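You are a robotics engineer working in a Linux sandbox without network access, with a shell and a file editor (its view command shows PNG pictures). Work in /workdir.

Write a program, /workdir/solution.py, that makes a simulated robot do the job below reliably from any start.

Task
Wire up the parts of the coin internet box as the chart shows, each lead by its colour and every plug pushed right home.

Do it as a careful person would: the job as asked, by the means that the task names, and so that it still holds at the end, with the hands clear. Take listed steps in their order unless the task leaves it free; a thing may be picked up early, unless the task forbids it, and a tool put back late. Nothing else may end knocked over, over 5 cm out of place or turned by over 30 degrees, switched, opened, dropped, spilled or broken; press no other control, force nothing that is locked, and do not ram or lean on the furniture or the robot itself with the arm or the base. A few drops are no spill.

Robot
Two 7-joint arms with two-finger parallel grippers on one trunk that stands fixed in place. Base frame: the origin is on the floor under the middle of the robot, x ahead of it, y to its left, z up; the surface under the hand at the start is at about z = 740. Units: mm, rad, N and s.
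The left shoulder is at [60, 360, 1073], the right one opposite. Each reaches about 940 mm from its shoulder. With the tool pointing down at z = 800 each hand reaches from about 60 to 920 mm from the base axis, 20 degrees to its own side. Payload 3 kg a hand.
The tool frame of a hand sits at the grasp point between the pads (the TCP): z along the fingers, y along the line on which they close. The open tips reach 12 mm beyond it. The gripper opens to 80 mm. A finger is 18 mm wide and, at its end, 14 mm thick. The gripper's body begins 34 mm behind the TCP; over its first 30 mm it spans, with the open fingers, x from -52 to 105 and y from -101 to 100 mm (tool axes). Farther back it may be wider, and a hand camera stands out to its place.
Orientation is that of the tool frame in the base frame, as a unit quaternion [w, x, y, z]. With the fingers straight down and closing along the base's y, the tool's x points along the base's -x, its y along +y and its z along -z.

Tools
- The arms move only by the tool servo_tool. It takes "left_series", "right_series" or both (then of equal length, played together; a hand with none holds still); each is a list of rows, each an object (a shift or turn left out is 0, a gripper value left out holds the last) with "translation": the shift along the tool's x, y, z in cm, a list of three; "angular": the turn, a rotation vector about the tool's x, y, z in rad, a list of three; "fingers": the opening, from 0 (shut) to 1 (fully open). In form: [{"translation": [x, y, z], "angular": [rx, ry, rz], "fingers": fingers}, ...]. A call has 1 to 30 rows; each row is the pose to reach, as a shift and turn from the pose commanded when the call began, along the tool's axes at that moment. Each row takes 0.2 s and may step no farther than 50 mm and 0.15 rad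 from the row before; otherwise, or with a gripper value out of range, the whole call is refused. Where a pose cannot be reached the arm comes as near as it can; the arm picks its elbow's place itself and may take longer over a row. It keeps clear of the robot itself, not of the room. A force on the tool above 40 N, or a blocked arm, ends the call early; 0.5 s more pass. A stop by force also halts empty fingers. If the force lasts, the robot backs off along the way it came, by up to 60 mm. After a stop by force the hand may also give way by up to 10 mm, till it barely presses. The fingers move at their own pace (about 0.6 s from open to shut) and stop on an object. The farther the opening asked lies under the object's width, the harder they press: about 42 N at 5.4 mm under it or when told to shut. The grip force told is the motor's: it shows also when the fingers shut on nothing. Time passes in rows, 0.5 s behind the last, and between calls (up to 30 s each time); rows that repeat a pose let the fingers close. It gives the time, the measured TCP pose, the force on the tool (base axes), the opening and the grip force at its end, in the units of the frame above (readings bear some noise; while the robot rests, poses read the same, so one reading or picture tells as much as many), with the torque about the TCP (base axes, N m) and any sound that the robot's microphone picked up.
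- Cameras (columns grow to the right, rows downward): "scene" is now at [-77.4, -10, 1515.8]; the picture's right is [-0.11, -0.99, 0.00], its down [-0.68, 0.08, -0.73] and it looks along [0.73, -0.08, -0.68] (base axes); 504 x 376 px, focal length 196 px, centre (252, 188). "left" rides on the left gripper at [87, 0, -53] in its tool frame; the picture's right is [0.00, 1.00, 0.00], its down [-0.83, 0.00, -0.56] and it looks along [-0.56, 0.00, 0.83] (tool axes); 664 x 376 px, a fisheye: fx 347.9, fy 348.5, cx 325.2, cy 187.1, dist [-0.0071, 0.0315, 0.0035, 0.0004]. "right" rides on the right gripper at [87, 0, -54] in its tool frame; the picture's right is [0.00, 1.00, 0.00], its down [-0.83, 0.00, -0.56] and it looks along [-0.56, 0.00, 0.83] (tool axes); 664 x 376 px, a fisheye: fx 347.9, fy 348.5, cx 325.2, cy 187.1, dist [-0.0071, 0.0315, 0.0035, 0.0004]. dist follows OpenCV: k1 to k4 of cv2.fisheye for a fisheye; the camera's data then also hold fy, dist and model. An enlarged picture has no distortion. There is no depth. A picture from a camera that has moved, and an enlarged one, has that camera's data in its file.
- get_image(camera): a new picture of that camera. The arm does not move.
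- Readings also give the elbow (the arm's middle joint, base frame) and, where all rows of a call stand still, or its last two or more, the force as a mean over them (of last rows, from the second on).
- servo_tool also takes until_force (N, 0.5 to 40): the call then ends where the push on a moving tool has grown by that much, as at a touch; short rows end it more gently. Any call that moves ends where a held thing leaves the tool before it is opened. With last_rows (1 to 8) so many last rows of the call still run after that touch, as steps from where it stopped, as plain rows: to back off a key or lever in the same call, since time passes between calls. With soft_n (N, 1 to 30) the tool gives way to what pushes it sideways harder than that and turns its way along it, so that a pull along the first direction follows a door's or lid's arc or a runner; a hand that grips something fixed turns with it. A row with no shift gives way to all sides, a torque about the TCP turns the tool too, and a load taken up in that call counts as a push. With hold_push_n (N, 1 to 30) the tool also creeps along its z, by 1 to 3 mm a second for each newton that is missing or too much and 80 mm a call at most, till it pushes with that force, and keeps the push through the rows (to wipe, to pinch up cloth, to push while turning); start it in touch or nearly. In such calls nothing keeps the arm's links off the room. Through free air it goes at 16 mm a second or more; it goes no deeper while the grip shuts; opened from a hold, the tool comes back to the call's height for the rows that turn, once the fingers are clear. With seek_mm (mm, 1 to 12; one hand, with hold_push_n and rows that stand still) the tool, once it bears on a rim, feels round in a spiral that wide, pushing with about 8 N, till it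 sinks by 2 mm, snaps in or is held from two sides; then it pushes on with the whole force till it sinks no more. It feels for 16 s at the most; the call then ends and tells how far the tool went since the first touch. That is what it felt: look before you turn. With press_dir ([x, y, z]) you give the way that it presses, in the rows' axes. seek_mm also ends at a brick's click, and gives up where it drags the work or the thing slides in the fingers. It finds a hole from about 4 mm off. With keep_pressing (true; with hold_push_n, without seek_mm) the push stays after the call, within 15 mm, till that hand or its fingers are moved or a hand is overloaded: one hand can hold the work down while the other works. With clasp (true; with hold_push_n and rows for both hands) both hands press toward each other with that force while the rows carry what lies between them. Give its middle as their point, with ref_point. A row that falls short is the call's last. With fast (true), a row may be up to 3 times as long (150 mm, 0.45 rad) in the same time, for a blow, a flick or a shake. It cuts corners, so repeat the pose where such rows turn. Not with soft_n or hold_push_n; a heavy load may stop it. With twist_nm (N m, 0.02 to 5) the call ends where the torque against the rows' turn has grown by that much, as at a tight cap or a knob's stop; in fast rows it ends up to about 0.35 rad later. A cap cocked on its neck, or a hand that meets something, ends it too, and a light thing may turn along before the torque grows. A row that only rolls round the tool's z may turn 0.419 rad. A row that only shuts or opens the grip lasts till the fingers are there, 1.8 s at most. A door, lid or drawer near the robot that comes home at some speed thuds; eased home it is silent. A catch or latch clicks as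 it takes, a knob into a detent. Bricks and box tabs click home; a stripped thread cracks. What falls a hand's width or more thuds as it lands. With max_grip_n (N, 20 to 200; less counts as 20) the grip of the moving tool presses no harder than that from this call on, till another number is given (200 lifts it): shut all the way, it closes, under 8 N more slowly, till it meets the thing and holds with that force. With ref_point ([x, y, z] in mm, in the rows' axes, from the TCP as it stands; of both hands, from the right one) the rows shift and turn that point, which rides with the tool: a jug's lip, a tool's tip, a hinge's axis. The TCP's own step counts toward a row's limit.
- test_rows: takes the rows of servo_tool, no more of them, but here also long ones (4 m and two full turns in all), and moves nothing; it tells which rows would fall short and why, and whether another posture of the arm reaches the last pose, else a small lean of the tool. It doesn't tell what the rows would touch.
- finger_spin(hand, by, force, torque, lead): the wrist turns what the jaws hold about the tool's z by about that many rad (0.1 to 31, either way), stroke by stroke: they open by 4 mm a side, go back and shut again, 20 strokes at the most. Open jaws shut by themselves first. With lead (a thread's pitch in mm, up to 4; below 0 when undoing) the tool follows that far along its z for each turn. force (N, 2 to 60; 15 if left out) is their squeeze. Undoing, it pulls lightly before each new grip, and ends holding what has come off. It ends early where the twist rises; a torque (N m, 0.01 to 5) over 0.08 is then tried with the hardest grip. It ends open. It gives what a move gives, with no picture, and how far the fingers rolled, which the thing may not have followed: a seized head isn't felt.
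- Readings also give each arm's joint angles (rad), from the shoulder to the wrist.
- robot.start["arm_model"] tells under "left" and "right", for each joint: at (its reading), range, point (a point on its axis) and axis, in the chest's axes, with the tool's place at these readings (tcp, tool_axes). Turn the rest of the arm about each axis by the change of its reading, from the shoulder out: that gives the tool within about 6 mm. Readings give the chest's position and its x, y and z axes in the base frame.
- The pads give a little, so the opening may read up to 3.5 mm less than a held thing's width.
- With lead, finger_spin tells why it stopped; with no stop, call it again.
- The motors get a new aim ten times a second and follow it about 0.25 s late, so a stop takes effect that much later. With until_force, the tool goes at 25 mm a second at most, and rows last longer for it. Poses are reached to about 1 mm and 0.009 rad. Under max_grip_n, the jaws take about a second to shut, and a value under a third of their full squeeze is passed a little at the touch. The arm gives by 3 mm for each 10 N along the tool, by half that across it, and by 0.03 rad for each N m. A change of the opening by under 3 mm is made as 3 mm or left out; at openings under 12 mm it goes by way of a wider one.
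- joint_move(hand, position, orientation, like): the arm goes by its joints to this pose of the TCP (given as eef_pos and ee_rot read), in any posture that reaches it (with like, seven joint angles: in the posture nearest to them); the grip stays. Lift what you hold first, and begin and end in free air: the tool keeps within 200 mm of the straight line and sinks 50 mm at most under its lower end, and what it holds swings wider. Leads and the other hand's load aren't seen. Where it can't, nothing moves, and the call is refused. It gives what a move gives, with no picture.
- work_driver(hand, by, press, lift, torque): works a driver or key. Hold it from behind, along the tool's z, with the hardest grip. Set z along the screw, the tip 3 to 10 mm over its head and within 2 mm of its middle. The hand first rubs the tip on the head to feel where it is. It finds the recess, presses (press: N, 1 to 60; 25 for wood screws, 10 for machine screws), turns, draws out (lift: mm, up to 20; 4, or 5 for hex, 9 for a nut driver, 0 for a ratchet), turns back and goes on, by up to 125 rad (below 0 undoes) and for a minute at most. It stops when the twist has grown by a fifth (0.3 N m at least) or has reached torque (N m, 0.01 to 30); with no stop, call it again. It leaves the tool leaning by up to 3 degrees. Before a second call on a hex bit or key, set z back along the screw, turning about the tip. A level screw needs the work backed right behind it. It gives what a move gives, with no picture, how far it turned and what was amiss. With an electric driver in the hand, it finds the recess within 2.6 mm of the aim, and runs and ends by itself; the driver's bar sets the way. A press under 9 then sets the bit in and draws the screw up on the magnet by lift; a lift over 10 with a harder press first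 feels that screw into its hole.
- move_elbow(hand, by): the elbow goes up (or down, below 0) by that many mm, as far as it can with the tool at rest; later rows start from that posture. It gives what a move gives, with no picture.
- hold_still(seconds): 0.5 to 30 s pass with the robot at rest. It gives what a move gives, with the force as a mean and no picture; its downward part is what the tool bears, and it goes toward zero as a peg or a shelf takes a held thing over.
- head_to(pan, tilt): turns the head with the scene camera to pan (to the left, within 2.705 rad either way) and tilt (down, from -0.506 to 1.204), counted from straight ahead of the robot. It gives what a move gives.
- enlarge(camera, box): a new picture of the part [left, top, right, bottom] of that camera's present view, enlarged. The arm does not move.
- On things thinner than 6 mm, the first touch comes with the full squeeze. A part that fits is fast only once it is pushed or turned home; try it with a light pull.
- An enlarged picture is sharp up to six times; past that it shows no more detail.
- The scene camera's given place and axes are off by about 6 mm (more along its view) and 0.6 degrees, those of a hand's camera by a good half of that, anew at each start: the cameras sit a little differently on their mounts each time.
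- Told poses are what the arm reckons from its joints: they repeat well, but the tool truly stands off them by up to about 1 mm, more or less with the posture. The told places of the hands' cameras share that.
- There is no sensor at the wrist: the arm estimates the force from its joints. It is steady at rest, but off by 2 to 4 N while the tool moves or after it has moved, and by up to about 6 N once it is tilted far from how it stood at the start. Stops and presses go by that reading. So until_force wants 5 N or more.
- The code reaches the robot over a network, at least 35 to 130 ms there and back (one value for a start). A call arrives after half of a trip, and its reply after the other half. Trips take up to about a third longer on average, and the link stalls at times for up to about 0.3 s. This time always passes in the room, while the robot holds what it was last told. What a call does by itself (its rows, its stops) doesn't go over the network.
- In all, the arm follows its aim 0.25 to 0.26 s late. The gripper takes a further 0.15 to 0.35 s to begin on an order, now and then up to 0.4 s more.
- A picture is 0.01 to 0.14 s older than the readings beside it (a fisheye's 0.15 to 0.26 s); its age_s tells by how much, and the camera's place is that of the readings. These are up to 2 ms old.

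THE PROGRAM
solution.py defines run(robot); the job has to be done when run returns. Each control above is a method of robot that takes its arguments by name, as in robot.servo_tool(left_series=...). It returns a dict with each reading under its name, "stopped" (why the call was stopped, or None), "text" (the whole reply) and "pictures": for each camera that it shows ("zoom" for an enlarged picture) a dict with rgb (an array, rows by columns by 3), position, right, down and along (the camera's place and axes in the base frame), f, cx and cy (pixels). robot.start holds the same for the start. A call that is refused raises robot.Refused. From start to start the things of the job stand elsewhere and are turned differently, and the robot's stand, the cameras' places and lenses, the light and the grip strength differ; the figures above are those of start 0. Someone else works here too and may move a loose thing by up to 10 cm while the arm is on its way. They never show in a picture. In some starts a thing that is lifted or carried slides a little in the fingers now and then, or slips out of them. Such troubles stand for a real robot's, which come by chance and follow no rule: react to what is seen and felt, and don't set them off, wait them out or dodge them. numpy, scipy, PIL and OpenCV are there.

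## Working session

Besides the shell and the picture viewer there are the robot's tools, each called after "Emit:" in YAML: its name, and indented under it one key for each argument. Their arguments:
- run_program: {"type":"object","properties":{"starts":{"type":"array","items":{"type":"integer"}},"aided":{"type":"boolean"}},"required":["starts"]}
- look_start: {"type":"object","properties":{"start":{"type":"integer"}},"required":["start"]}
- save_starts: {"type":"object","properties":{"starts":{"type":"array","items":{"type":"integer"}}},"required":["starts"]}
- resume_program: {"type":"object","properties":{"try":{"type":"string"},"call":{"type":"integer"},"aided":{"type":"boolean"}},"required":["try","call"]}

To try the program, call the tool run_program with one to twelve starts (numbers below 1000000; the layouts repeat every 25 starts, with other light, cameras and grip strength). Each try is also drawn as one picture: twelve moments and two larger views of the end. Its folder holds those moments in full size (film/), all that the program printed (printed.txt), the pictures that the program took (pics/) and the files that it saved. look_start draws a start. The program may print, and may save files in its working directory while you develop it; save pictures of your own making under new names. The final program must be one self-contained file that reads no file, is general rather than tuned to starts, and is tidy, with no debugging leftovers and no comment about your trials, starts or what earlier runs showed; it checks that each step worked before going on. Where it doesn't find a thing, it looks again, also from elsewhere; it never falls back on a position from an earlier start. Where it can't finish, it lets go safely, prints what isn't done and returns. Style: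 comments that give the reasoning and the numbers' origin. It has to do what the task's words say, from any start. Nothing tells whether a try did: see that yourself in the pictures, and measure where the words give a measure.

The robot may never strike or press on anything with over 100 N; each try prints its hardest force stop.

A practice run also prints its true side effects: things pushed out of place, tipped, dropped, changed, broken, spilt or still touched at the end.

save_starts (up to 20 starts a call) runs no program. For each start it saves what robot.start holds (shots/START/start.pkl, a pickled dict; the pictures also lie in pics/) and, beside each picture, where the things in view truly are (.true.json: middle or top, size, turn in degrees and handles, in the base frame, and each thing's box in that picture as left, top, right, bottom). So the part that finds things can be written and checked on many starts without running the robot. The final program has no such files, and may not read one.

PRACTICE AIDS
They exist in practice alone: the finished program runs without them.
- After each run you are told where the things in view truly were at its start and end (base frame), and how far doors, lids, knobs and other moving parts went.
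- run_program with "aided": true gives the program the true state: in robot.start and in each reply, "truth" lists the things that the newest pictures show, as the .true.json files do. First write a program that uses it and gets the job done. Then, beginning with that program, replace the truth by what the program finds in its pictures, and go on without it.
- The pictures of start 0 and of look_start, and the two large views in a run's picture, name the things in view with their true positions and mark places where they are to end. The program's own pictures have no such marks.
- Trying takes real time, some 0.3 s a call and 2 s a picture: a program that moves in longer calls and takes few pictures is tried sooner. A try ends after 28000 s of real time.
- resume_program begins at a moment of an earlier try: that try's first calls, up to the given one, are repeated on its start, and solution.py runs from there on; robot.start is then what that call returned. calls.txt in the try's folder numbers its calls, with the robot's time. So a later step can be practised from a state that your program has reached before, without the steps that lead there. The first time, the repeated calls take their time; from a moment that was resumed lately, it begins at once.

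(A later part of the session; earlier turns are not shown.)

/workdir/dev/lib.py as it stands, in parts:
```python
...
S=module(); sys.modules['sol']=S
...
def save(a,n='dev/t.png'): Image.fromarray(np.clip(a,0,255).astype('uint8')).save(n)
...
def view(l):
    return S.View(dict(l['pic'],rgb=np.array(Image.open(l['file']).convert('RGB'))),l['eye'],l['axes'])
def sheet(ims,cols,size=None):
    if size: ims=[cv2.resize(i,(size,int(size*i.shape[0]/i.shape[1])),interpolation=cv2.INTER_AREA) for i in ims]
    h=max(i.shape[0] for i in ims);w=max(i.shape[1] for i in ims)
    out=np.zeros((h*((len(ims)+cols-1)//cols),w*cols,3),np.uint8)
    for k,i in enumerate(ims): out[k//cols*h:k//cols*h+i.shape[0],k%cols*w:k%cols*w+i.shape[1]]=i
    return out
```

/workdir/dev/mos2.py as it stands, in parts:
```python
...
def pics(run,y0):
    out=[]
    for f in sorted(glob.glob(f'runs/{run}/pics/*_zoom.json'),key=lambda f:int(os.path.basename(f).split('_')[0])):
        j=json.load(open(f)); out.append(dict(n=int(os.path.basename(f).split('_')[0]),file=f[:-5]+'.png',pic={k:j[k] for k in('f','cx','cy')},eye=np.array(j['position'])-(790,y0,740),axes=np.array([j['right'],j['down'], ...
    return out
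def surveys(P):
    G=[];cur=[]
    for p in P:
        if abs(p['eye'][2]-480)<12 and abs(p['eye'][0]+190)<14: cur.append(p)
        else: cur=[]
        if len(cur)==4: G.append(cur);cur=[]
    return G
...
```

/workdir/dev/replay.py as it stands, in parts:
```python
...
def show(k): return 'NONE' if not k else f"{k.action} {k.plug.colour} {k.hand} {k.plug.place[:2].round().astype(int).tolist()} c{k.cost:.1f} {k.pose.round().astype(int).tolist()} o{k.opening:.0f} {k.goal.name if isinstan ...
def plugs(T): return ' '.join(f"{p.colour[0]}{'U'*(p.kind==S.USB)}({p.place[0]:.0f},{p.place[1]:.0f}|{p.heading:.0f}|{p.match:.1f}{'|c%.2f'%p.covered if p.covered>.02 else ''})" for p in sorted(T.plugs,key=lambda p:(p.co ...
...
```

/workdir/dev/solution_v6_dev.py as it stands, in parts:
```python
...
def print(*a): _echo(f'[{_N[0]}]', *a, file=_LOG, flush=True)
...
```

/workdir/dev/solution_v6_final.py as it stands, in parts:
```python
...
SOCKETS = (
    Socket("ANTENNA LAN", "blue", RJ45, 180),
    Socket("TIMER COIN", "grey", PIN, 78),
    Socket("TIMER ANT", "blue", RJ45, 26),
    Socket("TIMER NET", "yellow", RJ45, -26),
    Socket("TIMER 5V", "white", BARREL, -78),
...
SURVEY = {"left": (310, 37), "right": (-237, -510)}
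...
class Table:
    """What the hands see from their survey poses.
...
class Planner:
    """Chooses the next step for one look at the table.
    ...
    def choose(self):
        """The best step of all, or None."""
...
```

View /workdir/dev/t.png

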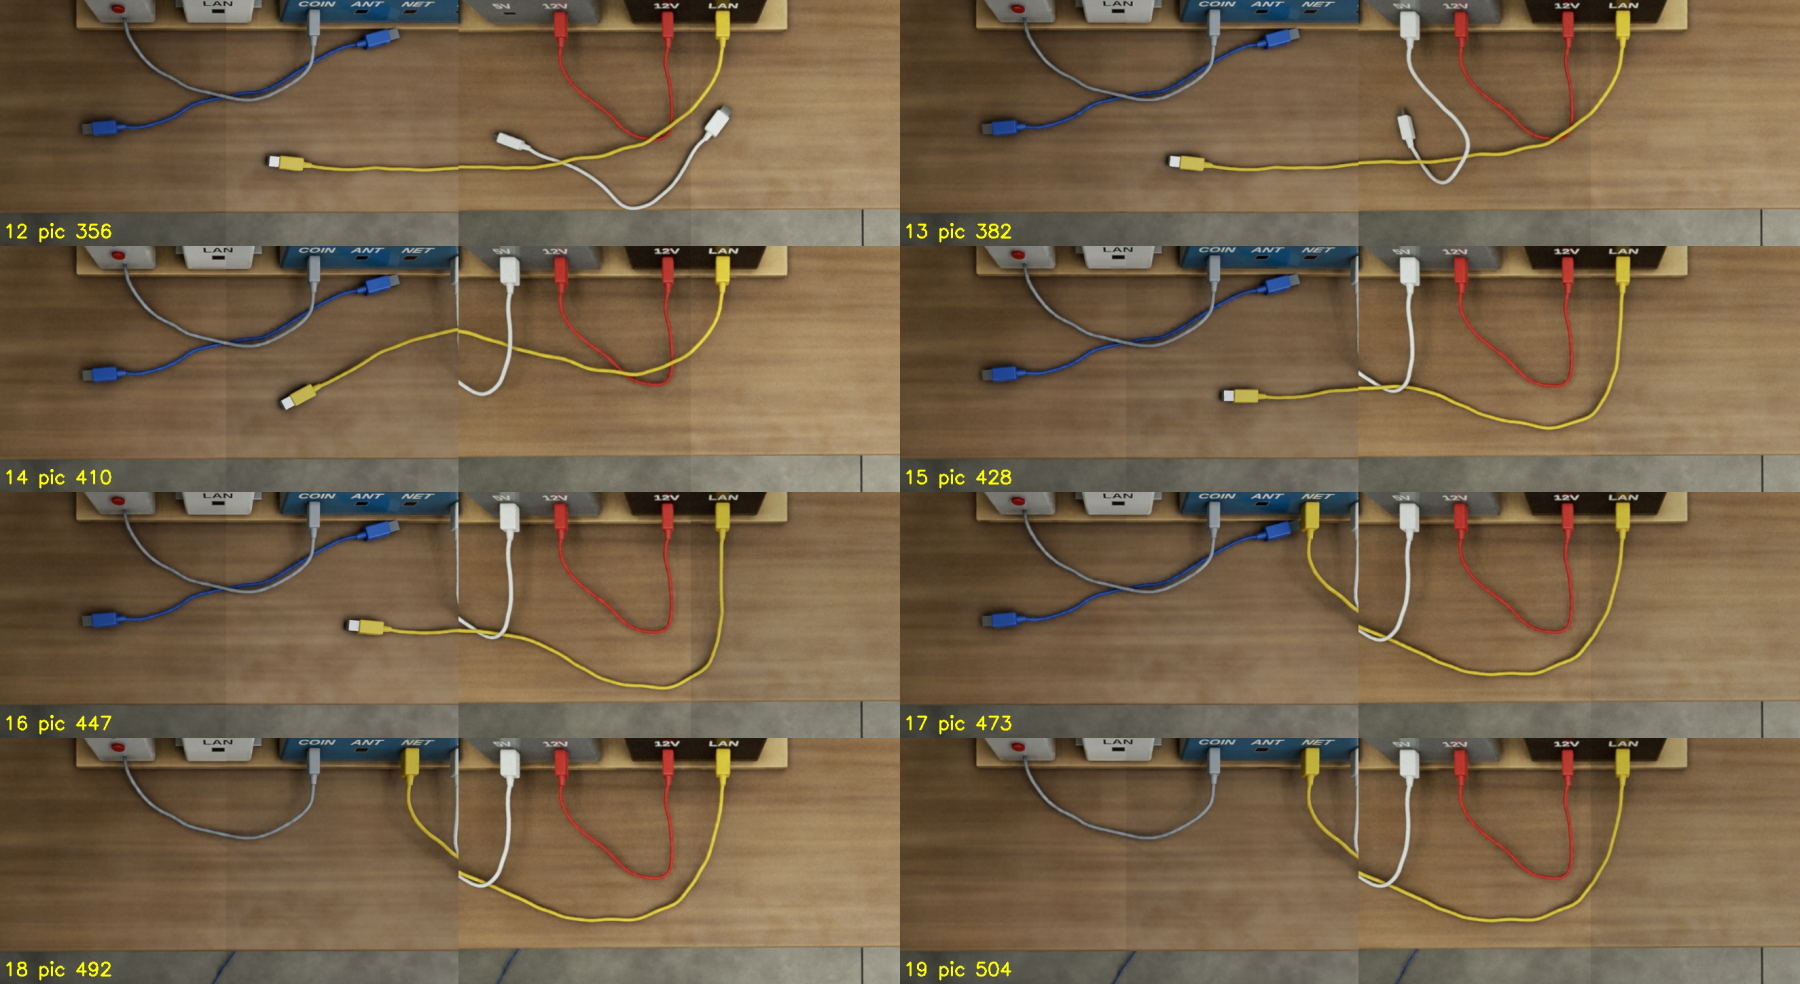

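```bash
cd /workdir; cat dev/replay.py; sed -n 473,492p runs/022_start221/calls.txt | tr '\n' ';'; python3 dev/mos2.py 022_start223 -15 0 1 2 3 4 5 6 7 8 9 10 11
```

```text
from lib import *
class Fake(S.Arms):
    def __init__(s,L,n):
        Q=[l for l in L if l['span']==185 and l['n']<=n];k=max(i for i,l in enumerate(Q) if l['eye'][2]>430);s.Q=Q[k-3:]
        l=s.Q[0];s.origin,s.yaw,s.fixtures=l['origin'],l['yaw'],S.FIXTURES
        s.seated={k for k in S.SOCKETS if k.name in l['seated']};s.tried=set(s.seated);s.latches=S.Counter({k:1 for k in s.seated});s.k=0;s.near=[l for l in L if l['span']==75 and l['n']>s.Q[-1]['n']][:1]
    def move(s,*a,**k): pass
    def look(s,hand,target,span):
        if span==75: return view(s.near[0])
        l=s.Q[s.k%len(s.Q)];s.k+=1;return view(l)
def history(run,n):
    H=[]
    for t in open(f'runs/{run}/log.txt'):
        m=re.match(r'\[(\d+)\] (?:STEP|PLANNED) (plug in|\w+) (\w+) (\w+) (\[.*?\]) (\S+) pose (\[.*?\]) o (\d+)',t)
        if m and int(m[1])<n: H.append(S.Step(0,m[2],S.Plug(m[3],None,[*eval(m[5]),6],float(m[6])),m[4],np.array(eval(m[7])),float(m[8]),None))
    return H
_L={}
def load(run,n):
    run=run.replace('s','_start') if 'start' not in run else run
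    L=_L.setdefault(run,None) or looks(run);_L[run]=L;a=Fake(L,n);T=S.Table(a,-220.);return T,S.Planner(T,history(run,a.Q[0]['n']))
def show(k): return 'NONE' if not k else f"{k.action} {k.plug.colour} {k.hand} {k.plug.place[:2].round().astype(int).tolist()} c{k.cost:.1f} {k.pose.round().astype(int).tolist()} o{k.opening:.0f} {k.goal.name if isinstance(k.goal,S.Socket) else k.goal.round().astype(int).tolist()}"
def plugs(T): return ' '.join(f"{p.colour[0]}{'U'*(p.kind==S.USB)}({p.place[0]:.0f},{p.place[1]:.0f}|{p.heading:.0f}|{p.match:.1f}{'|c%.2f'%p.covered if p.covered>.02 else ''})" for p in sorted(T.plugs,key=lambda p:(p.colour,p.place[1])))
if __name__=='__main__':
    for a in sys.argv[1:]:
        if a=='-v': continue
        r,n=a.split(':');T,P=load(r,int(n));t0=time.time();st=P.choose()
        print(a,show(st),f'{time.time()-t0:.0f}s out {float(P.outlook.after()):.1f}')
        if '-v' in sys.argv:
            print('   ',plugs(T))
            for p in T.plugs:
                s=P.socket_for(p);print('     ',p.colour,s.name,'trouble %.1f'%(P.outlook.starting_with(s)-P.outlook.after()),'gain %.1f'%P.prospects(s).min(),show(P.plug_in(p)))
473 1040.2 s servo_tool;19 [24, 47, 71, 102, 134, 164, 185, 213, 241, 261, 301, 322, 349, 368, 387, 395, 427, 437, 447]
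```

View /workdir/dev/t.png

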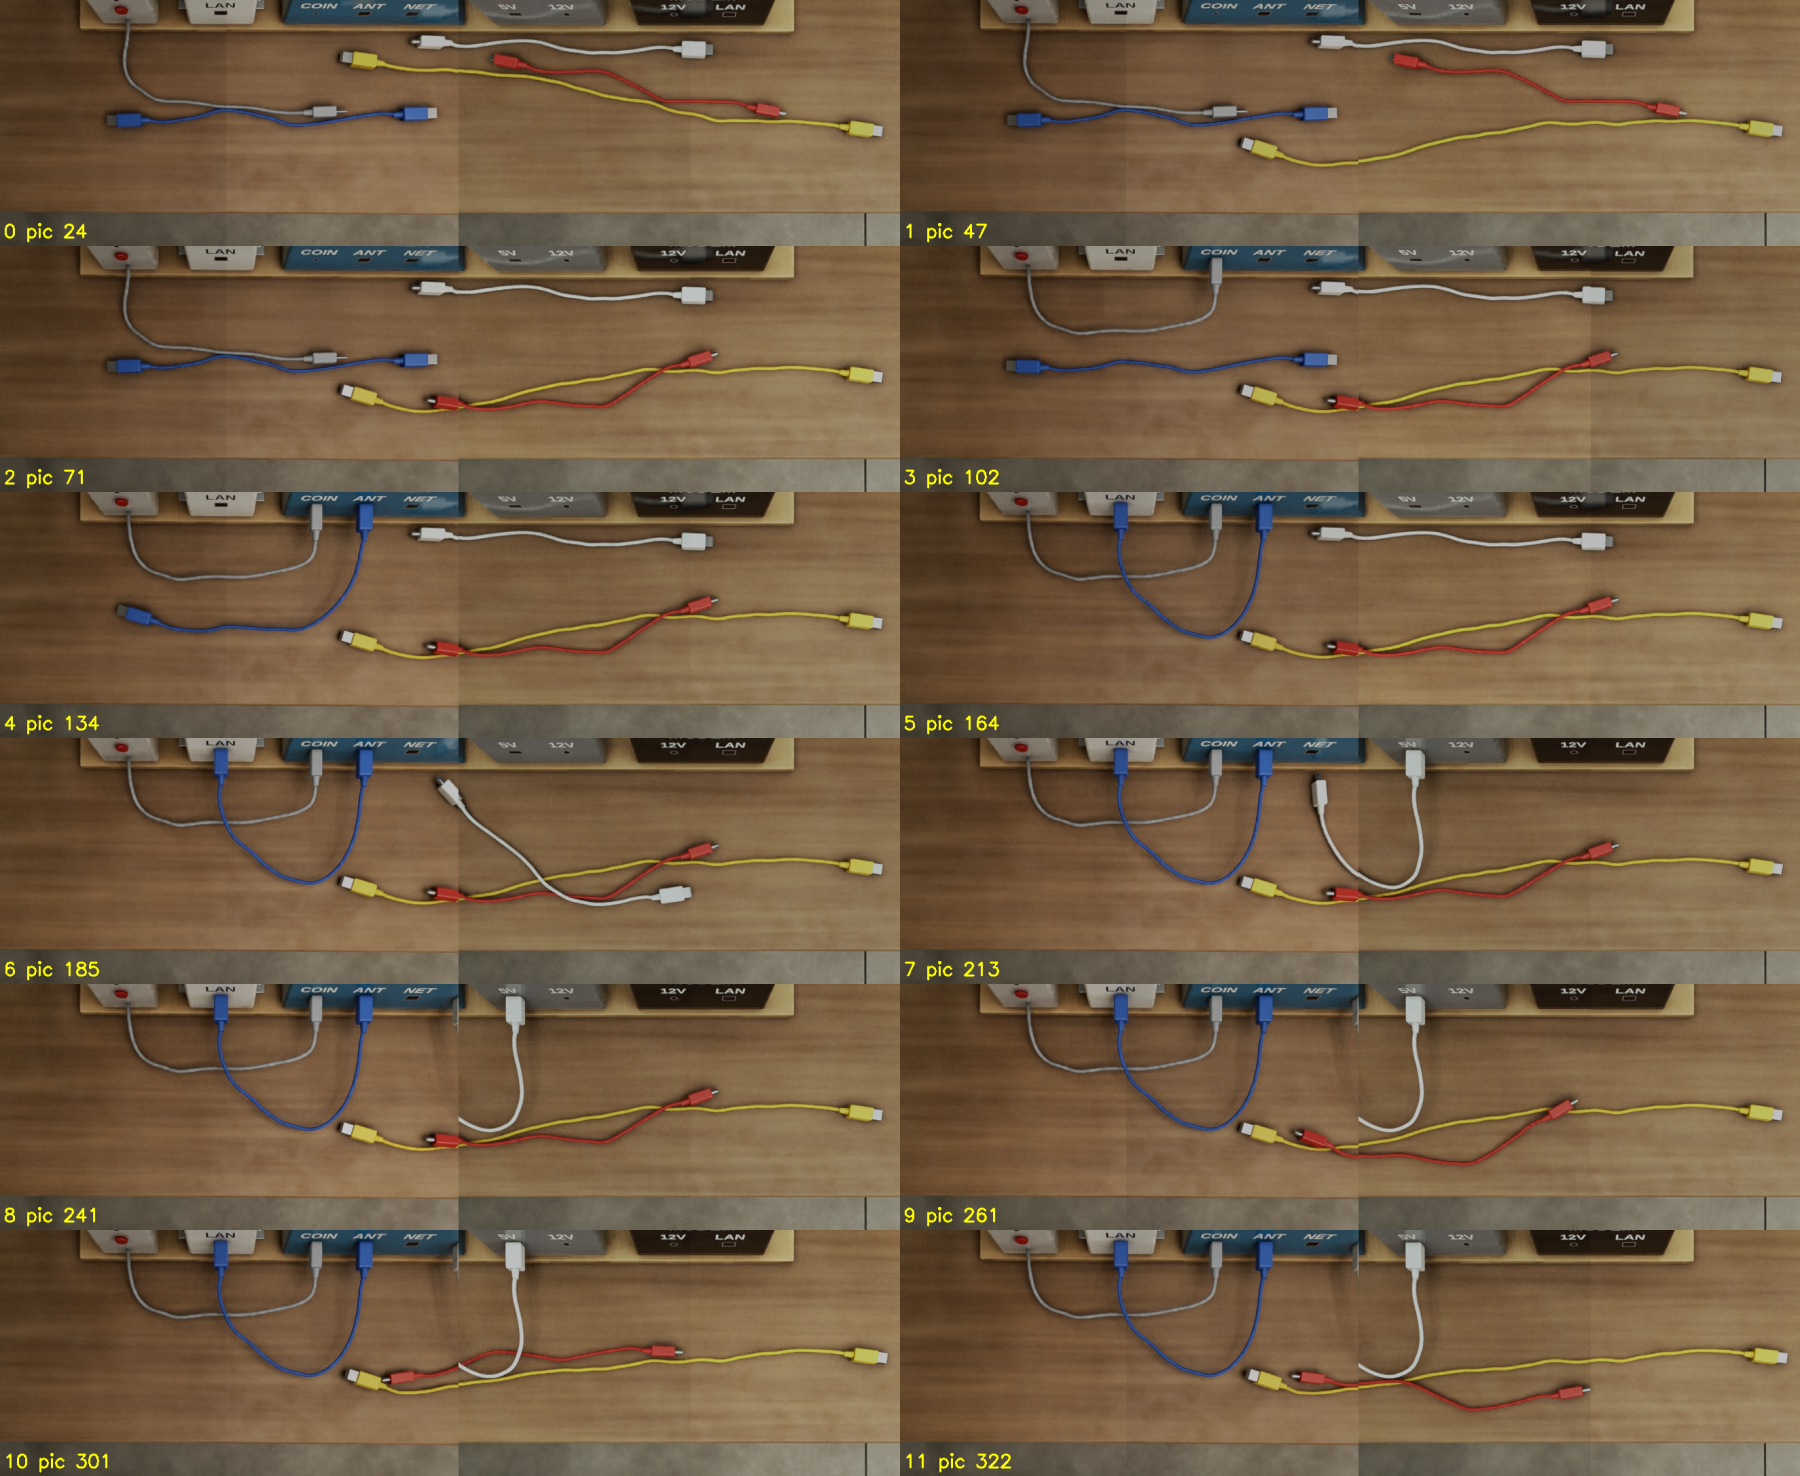

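```bash
cd /workdir; python3 dev/mos2.py 022_start223 -15 11 12 13 14 15 16
```

```text
19 [24, 47, 71, 102, 134, 164, 185, 213, 241, 261, 301, 322, 349, 368, 387, 395, 427, 437, 447]
```

View /workdir/dev/t.png

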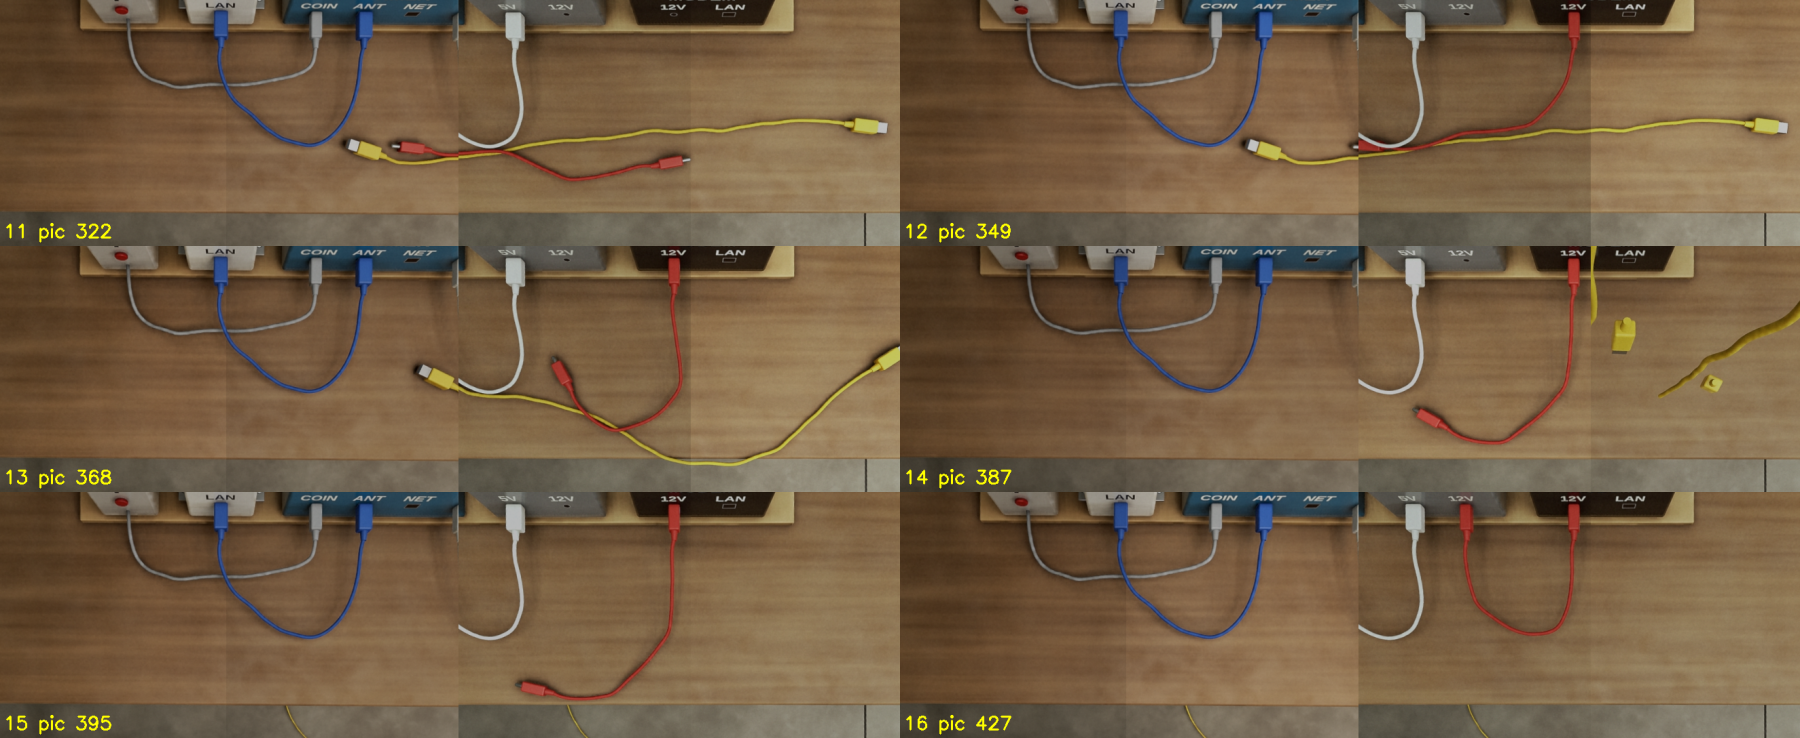

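```bash
cd /workdir; cat > dev/raw.py <<'E'
from mos2 import *
ims=[]
for a in sys.argv[1:]:
    if 'start' in a: P=pics(a,-65 if a.endswith('21') else -15)
    else:
        lo,hi=map(int,a.split('-'))
        for p in P:
            if lo<=p['n']<=hi:
                im=np.array(Image.open(p['file']).convert('RGB'));cv2.putText(im,f"{p['n']} {p['eye'].round().astype(int).tolist()}",(5,30),0,.9,(255,255,0),2);ims.append(im)
save(sheet(ims,4,440))
E
python3 dev/raw.py 022_start223 368-395 022_start221 473-492; ls runs/022_start223/pics | awk -F_ '$1>=366 && $1<=396' | grep png | tr '\n' ' '
```

```text
366_zoom.png 367_zoom.png 368_zoom.png 371_zoom.png 384_zoom.png 385_zoom.png 386_zoom.png 387_zoom.png 390_zoom.png 392_zoom.png 393_zoom.png 394_zoom.png 395_zoom.png 
```

View /workdir/dev/t.png

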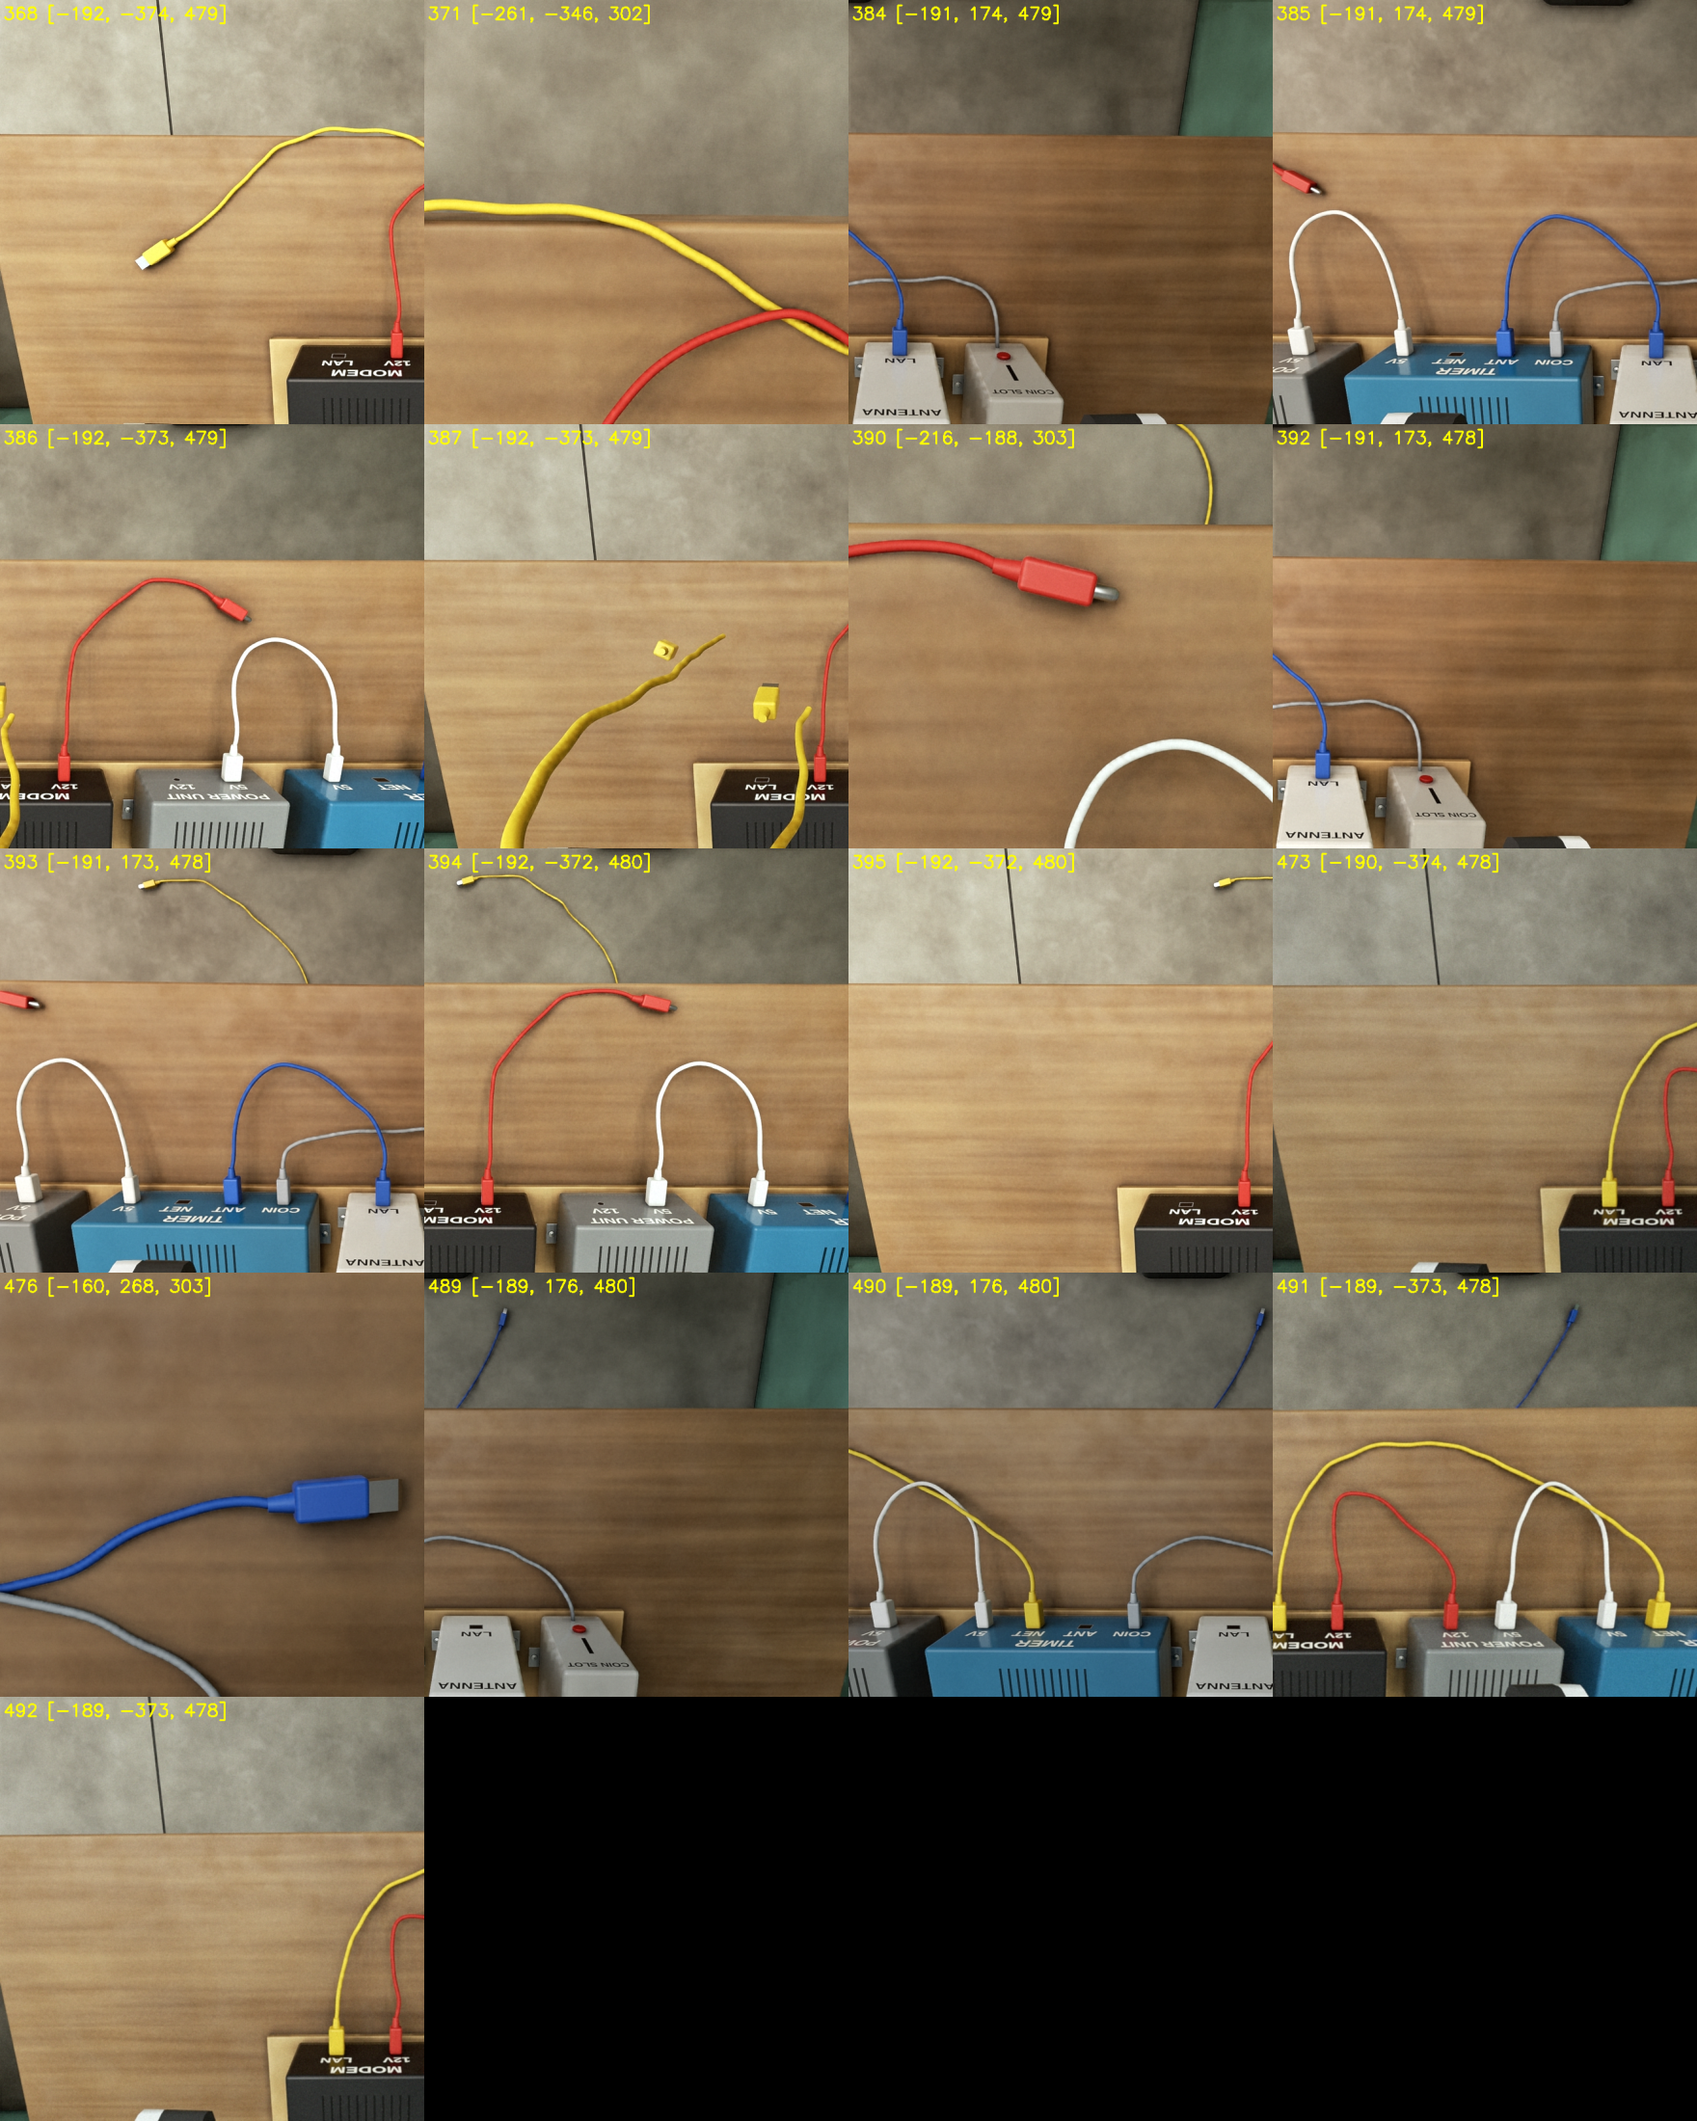

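```bash
cd /workdir; cat > dev/rep2.py <<'E'
# rep2.py RUN:Y0:SURVEY:seated,... : planner on a survey of a final-build run (told camera data)
from mos2 import *
import replay as R
class Fake(S.Arms):
    def __init__(s,Q,y0,seated,near=None):
        s.Q=Q;s.origin,s.yaw,s.fixtures=np.array([790.,y0,740]),0.,S.FIXTURES
        s.seated={S.SOCKETS[int(k)] for k in seated};s.tried=set();s.latches=S.Counter({k:1 for k in s.seated});s.k=0;s.near=near
    def move(s,*a,**k): pass
    def look(s,hand,target,span):
        if span==75: return view(s.near)
        l=s.Q[s.k%4];s.k+=1;return view(l)
def load(run,y0,i,seated):
    P=pics(run,y0);Q=surveys(P)[i];near=next(p for p in P if p['n']>Q[-1]['n'])
    T=S.Table(Fake(Q,y0,seated,near),-221.);return T,S.Planner(T,[])
if __name__=='__main__':
    for a in sys.argv[1:]:
        run,y0,i,seated=a.split(':');T,P=load(run.replace('s','_start'),float(y0),int(i),seated);st=P.choose()
        print(a,R.show(st),'\n  ',R.plugs(T),'missing',[(p.colour,p.place.round().tolist()) for p in P.missing]);print('   way',[w.round().astype(int).tolist() for w in st.way])
E
python3 dev/rep2.py 022s221:-65:17:1345678 022s223:-15:13:012457 022s223:-15:12:012457 022s221:-65:2: 022s221:-65:9:67
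cat src/3_arms.py | sed -n 1,175p
```

```text
022s221:-65:17:1345678 fetch blue right [-16, -4] c0.6 [-19, -5, 24, 183, -33] o64 [-155, -1, 24, 195, -33] 
   b(-16,-4|-80|0.9) b(-121,316|95|1.1) missing []
   way [[-22, -5, 36, 183, -33], [-31, -5, 50, 183, -33], [-65, -5, 50, 183, -33], [-155, -1, 50, 195, -33], [-155, -1, 33, 195, -33]]
022s223:-15:13:012457 haul yellow right [-219, -340] c-3.2 [-219, -340, 13, 62, 0] o24 [-144, -358, 16, 90, 0] 
   r(-120,-222|28|1.0) y(-125,-76|65|0.9) missing [('yellow', [-219.0, -340.0, 6.0])]
   way [[-219, -340, 25, 62, 0], [-219, -340, 58, 62, 0], [-144, -519, 253, 90, 0], [-144, -358, 25, 90, 0]]
022s223:-15:12:012457 tug red right [-144, -116] c1.2 [-133, -204, 13, 111, 0] o24 [-176, -300, 16, 66, 0] 
   r(-144,-116|86|1.0|c0.04) y(-119,-578|-97|0.9) y(-148,6|71|1.0|c0.04) missing []
   way [[-136, -204, 25, 111, 0], [-145, -204, 39, 111, 0], [-176, -300, 42, 66, 0], [-176, -300, 25, 66, 0]]
022s221:-65:2: fetch blue right [-45, 61] c-6.0 [-45, 61, 23, 2, 25] o64 [-168, -228, 23, 22, 25] 
   b(-45,61|-88|1.2) b(-72,396|93|1.1) g(-95,12|-97|0.9|c0.02) r(-35,-481|-88|1.0) r(-50,-173|93|1.0) wU(-160,-450|-74|1.0) w(-117,-155|68|1.0) y(-192,-401|-92|1.1) y(-163,186|87|1.2) missing []
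   way [[-48, 61, 35, 2, 25], [-57, 61, 49, 2, 25], [-65, 61, 49, 2, 25], [-168, -228, 49, 22, 25], [-168, -228, 32, 22, 25]]
022s221:-65:9:67 plug in white right [-156, -453] c0.0 [-157, -449, 17, -74, 25] o33 POWER UNIT 5V 
   b(-16,-3|-77|1.1) b(-120,316|94|1.1) g(-123,32|-84|0.9|c0.02) wU(-156,-453|-74|1.0) w(-142,-163|73|1.0) y(-144,-399|-76|1.1) y(-163,185|87|1.2) missing []
   way []
# -------------------------------------------------------------------- motion

TOUCH = 7.0  # N; the force reading wanders by up to 4 N in a move
SNAG = 12.0  # N; and by 6 N as the wrist turns, while a free cable drags with 2 N at most
UNKNOWN_ROOM = (((-900, -1500, -100), (1500, 1500, 200)),)  # before the board is found, stay high


class Arms:
    """Both arms and their cameras, addressed in the board's frame."""

    def __init__(self, robot):
        self.robot, self.reading = robot, robot.start
        self.origin, self.yaw = np.array([0.0, 0.0, TABLE_Z]), 0.0  # the frame, seen from the base
        self.fixtures = UNKNOWN_ROOM
        self.seated, self.tried = set(), set()  # sockets that have latched, and that a plug was pushed at
        self.latches = Counter()  # how often each has latched
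        self.mount = {hand: np.zeros(6) for hand in HANDS}
        # Rows count from the commanded pose, which no reading gives, so it is tracked here.
        self.aim = {hand: self.measured(hand) for hand in HANDS}

    def measured(self, hand):
        """Place and axes of the tool in the base frame."""
        w, x, y, z = self.reading[f"{hand}_ee_rot"]
        return np.array(self.reading[f"{hand}_eef_pos"], float), Rotation.from_quat([x, y, z, w]).as_matrix()

    def from_base(self, place, axes):
        return (place - self.origin) @ turn(self.yaw), turn(self.yaw).T @ axes

    def to_base(self, pose):
        return self.origin + turn(self.yaw) @ pose[:3], turn(self.yaw) @ tool_axes(pose)

    def tool(self, hand):
        return self.from_base(*self.measured(hand))

    def pose(self, hand):
        """The commanded pose, with its yaw counted the way that the wrist has turned."""
        place, axes = self.from_base(*self.aim[hand])
        yaw = wrist_yaw(hand, np.degrees(np.arctan2(-axes[0, 1], axes[1, 1])))
        return np.r_[place, yaw, np.degrees(np.arctan2(axes[:, 2] @ turn(yaw)[:, 0], -axes[2, 2]))]

    def opening(self, hand):
        return float(self.reading[f"{hand}_opening"])

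    def shoulder(self, hand):
        return self.from_base(SHOULDER * (1, SIDE[hand], 1), np.eye(3))[0]

    def clearance(self, pose, opening, plugs=(), but=None):
        """The hand's least gap to the fixtures, those plugs, and the seated plugs but one."""
        points = hand_points(pose, opening)
        low, high = points.min(0) - 60, points.max(0) + 60
        gaps = [gap_to_box(points, a, b) for a, b in self.fixtures if (high > a).all() and (low < b).all()]
        points = points[points[:, 2] < 100]
        if len(points):
            plugs = [*plugs, *(seated(socket) for socket in self.seated if socket != but)]
            gaps += [plug.gap_to(points) for plug in plugs if (high > plug.place).all() and (low < plug.place).all()]
        return min(gaps, default=60)

    def strain(self, hand, pose):
        """0 for an easy pose, about 1 at the end of the arm's range, infinite beyond it."""
        # From the arm model: the wrist's centre is 207 behind the tool and 88 off its
        # axis, and at most 719 from the shoulder; joint 7 ends 119 and -209 degrees round.
        fingers = tool_axes(pose)[:, 2]
        arm = pose[:3] - 207 * fingers - self.shoulder(hand)
        stretch = np.hypot(arm @ fingers, np.linalg.norm(np.cross(arm, fingers)) - 88)
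        twist = SIDE[hand] * (pose[3] - np.degrees(np.arctan2(arm[1], arm[0])))
        strains = np.maximum([(stretch - 670) / 46, (twist - 92) / 23, (-185 - twist) / 20], 0)
        return strains.sum() if strains.max() < 1 and SIDE[hand] * pose[3] < 118 else np.inf

    def rows(self, hand, poses, opening=None):
        place, axes = self.aim[hand]
        rows = []
        for target, target_axes in map(self.to_base, poses):
            rows.append({"translation": ((target - place) @ axes / 10).tolist(),
                         "angular": Rotation.from_matrix(axes.T @ target_axes).as_rotvec().tolist()})
            if opening is not None:
                rows[-1]["fingers"] = float(np.clip(opening / FULL_OPENING, 0, 1))
        return rows

    def can_follow(self, hand, poses):
        """Asks the robot whether the arm, as it stands, gets through those poses."""
        stops = [self.pose(hand)]
        for pose in poses:  # turns are split so that they go the intended way round
            stops += list(np.linspace(stops[-1], pose, 2 + int(abs(pose[3] - stops[-1][3]) / 60)))[1:]
        try:
            reply = self.robot.test_rows(**{f"{hand}_series": self.rows(hand, stops[1:])})
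        except self.robot.Refused:
            return False
        return "fall short" not in reply["text"]

    def servo(self, series, opening=None, **options):
        """One call of the servo, a row for each pose.  Returns why it stopped, or None."""
        rows = {f"{hand}_series": self.rows(hand, poses, opening) for hand, poses in series.items()}
        self.reading = self.robot.servo_tool(**rows, **options)
        stopped = self.reading["stopped"]
        for hand, poses in series.items():
            self.aim[hand] = self.measured(hand) if stopped or "seek_mm" in options else self.to_base(poses[-1])
        return stopped

    def paced(self, hand, waypoints, opening, but):
        """Rows through the waypoints: quick in the open and slow near things.

        A row is 0.2 s.  It is no longer than the gap to the nearest thing, down to
        5 mm, a speed at which even a head-on hit stays far under 100 N.
        """
        pose, poses = self.pose(hand), []
        gap = self.clearance(pose, opening, but=but)
        least = min(gap - 0.5, 0)  # a hand that starts in touch may still back out
        for target in waypoints:
            while np.abs(target - pose).max() > 1e-6:
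                shift, swing = np.linalg.norm((target - pose)[:3]), np.radians(np.linalg.norm((target - pose)[3:]))
                allowed = np.clip(1.2 * gap, 5, 70)
                parts = max(1, shift / 45, swing / 0.14, (shift + 120 * swing) / allowed)
                pose = pose + (target - pose) / (parts if parts > 1.01 else 1)
                gap = self.clearance(pose, opening, but=but)
                if gap < least:
                    raise Setback(f"the {hand} hand's way is not clear")
                poses.append(pose)
        return poses or [pose]

    def move(self, paths, opening=None, rest=False, but=None, **options):
        """Takes hands through their waypoints together.  rest: stand still for a picture."""
        series = {hand: self.paced(hand, path, max(self.opening(hand), opening or 0), but)
                  for hand, path in paths.items()}
        count = max(map(len, series.values())) + 3 * rest
        series = {hand: poses + poses[-1:] * (count - len(poses)) for hand, poses in series.items()}
        for first in range(0, count, 30):
            stopped = self.servo({hand: poses[first:first + 30] for hand, poses in series.items()}, opening, **options)
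            if stopped:
                raise Setback(stopped)
            if not all([self.arrived(hand) for hand in series]):
                raise Setback("an arm fell short")

    def arrived(self, hand):
        """Whether a free move arrived.  The readings also correct the tracked aim."""
        (place, axes), (aim, aim_axes) = self.measured(hand), self.aim[hand]
        twist = Rotation.from_matrix(aim_axes.T @ axes).as_rotvec()
        near = np.linalg.norm(place - aim) < 6 and np.linalg.norm(twist) < 0.06
        trust = 0.25 if near else 1.0
        self.aim[hand] = aim + trust * (place - aim), aim_axes @ Rotation.from_rotvec(trust * twist).as_matrix()
        return near

    def feel(self, hand, target, force, stride):
        """Goes straight to target until the force has grown by that much; returns whether it has.

        A stop takes more than a row to act, and the arm pushes back with 3.3 N a mm,
        so the force overshoots by about 4 N for each mm of stride.
        """
        pose = self.pose(hand)
        count = int(np.clip(np.ceil(np.linalg.norm((target - pose)[:3]) / stride), 1, 30))
        return bool(self.servo({hand: list(np.linspace(pose, target, count + 1)[1:])}, until_force=force))

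    def grip(self, hand, opening, force=200):
        """Works the fingers alone and returns the opening that they end at."""
        for _ in range(3):  # a pad that rides up on something stops the call, and the hand gives way
            self.reading = self.robot.servo_tool(**{f"{hand}_series": [{"fingers": float(opening / FULL_OPENING)}]},
                                                 max_grip_n=force)
            if not self.reading["stopped"]:
                break
            self.aim[hand] = self.measured(hand)
        return self.opening(hand)

    def joints(self, hand):
        return np.array(self.reading[f"{hand}_joint angles"])

    def take_posture(self, hand, pose, like):
        """Goes by the joints to a pose high in the air, in the posture nearest to like."""
        place, axes = self.to_base(pose)
        x, y, z, w = Rotation.from_matrix(axes).as_quat()
        self.reading = self.robot.joint_move(hand=hand, position=place.tolist(), orientation=[w, x, y, z],
                                             like=like.tolist())
        self.aim[hand] = self.measured(hand)

    def picture(self, hand, ray, span):
        """An enlargement round the end of ray (camera axes), span mm to each side of it."""
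        lens = self.robot.start["pictures"][hand]
```

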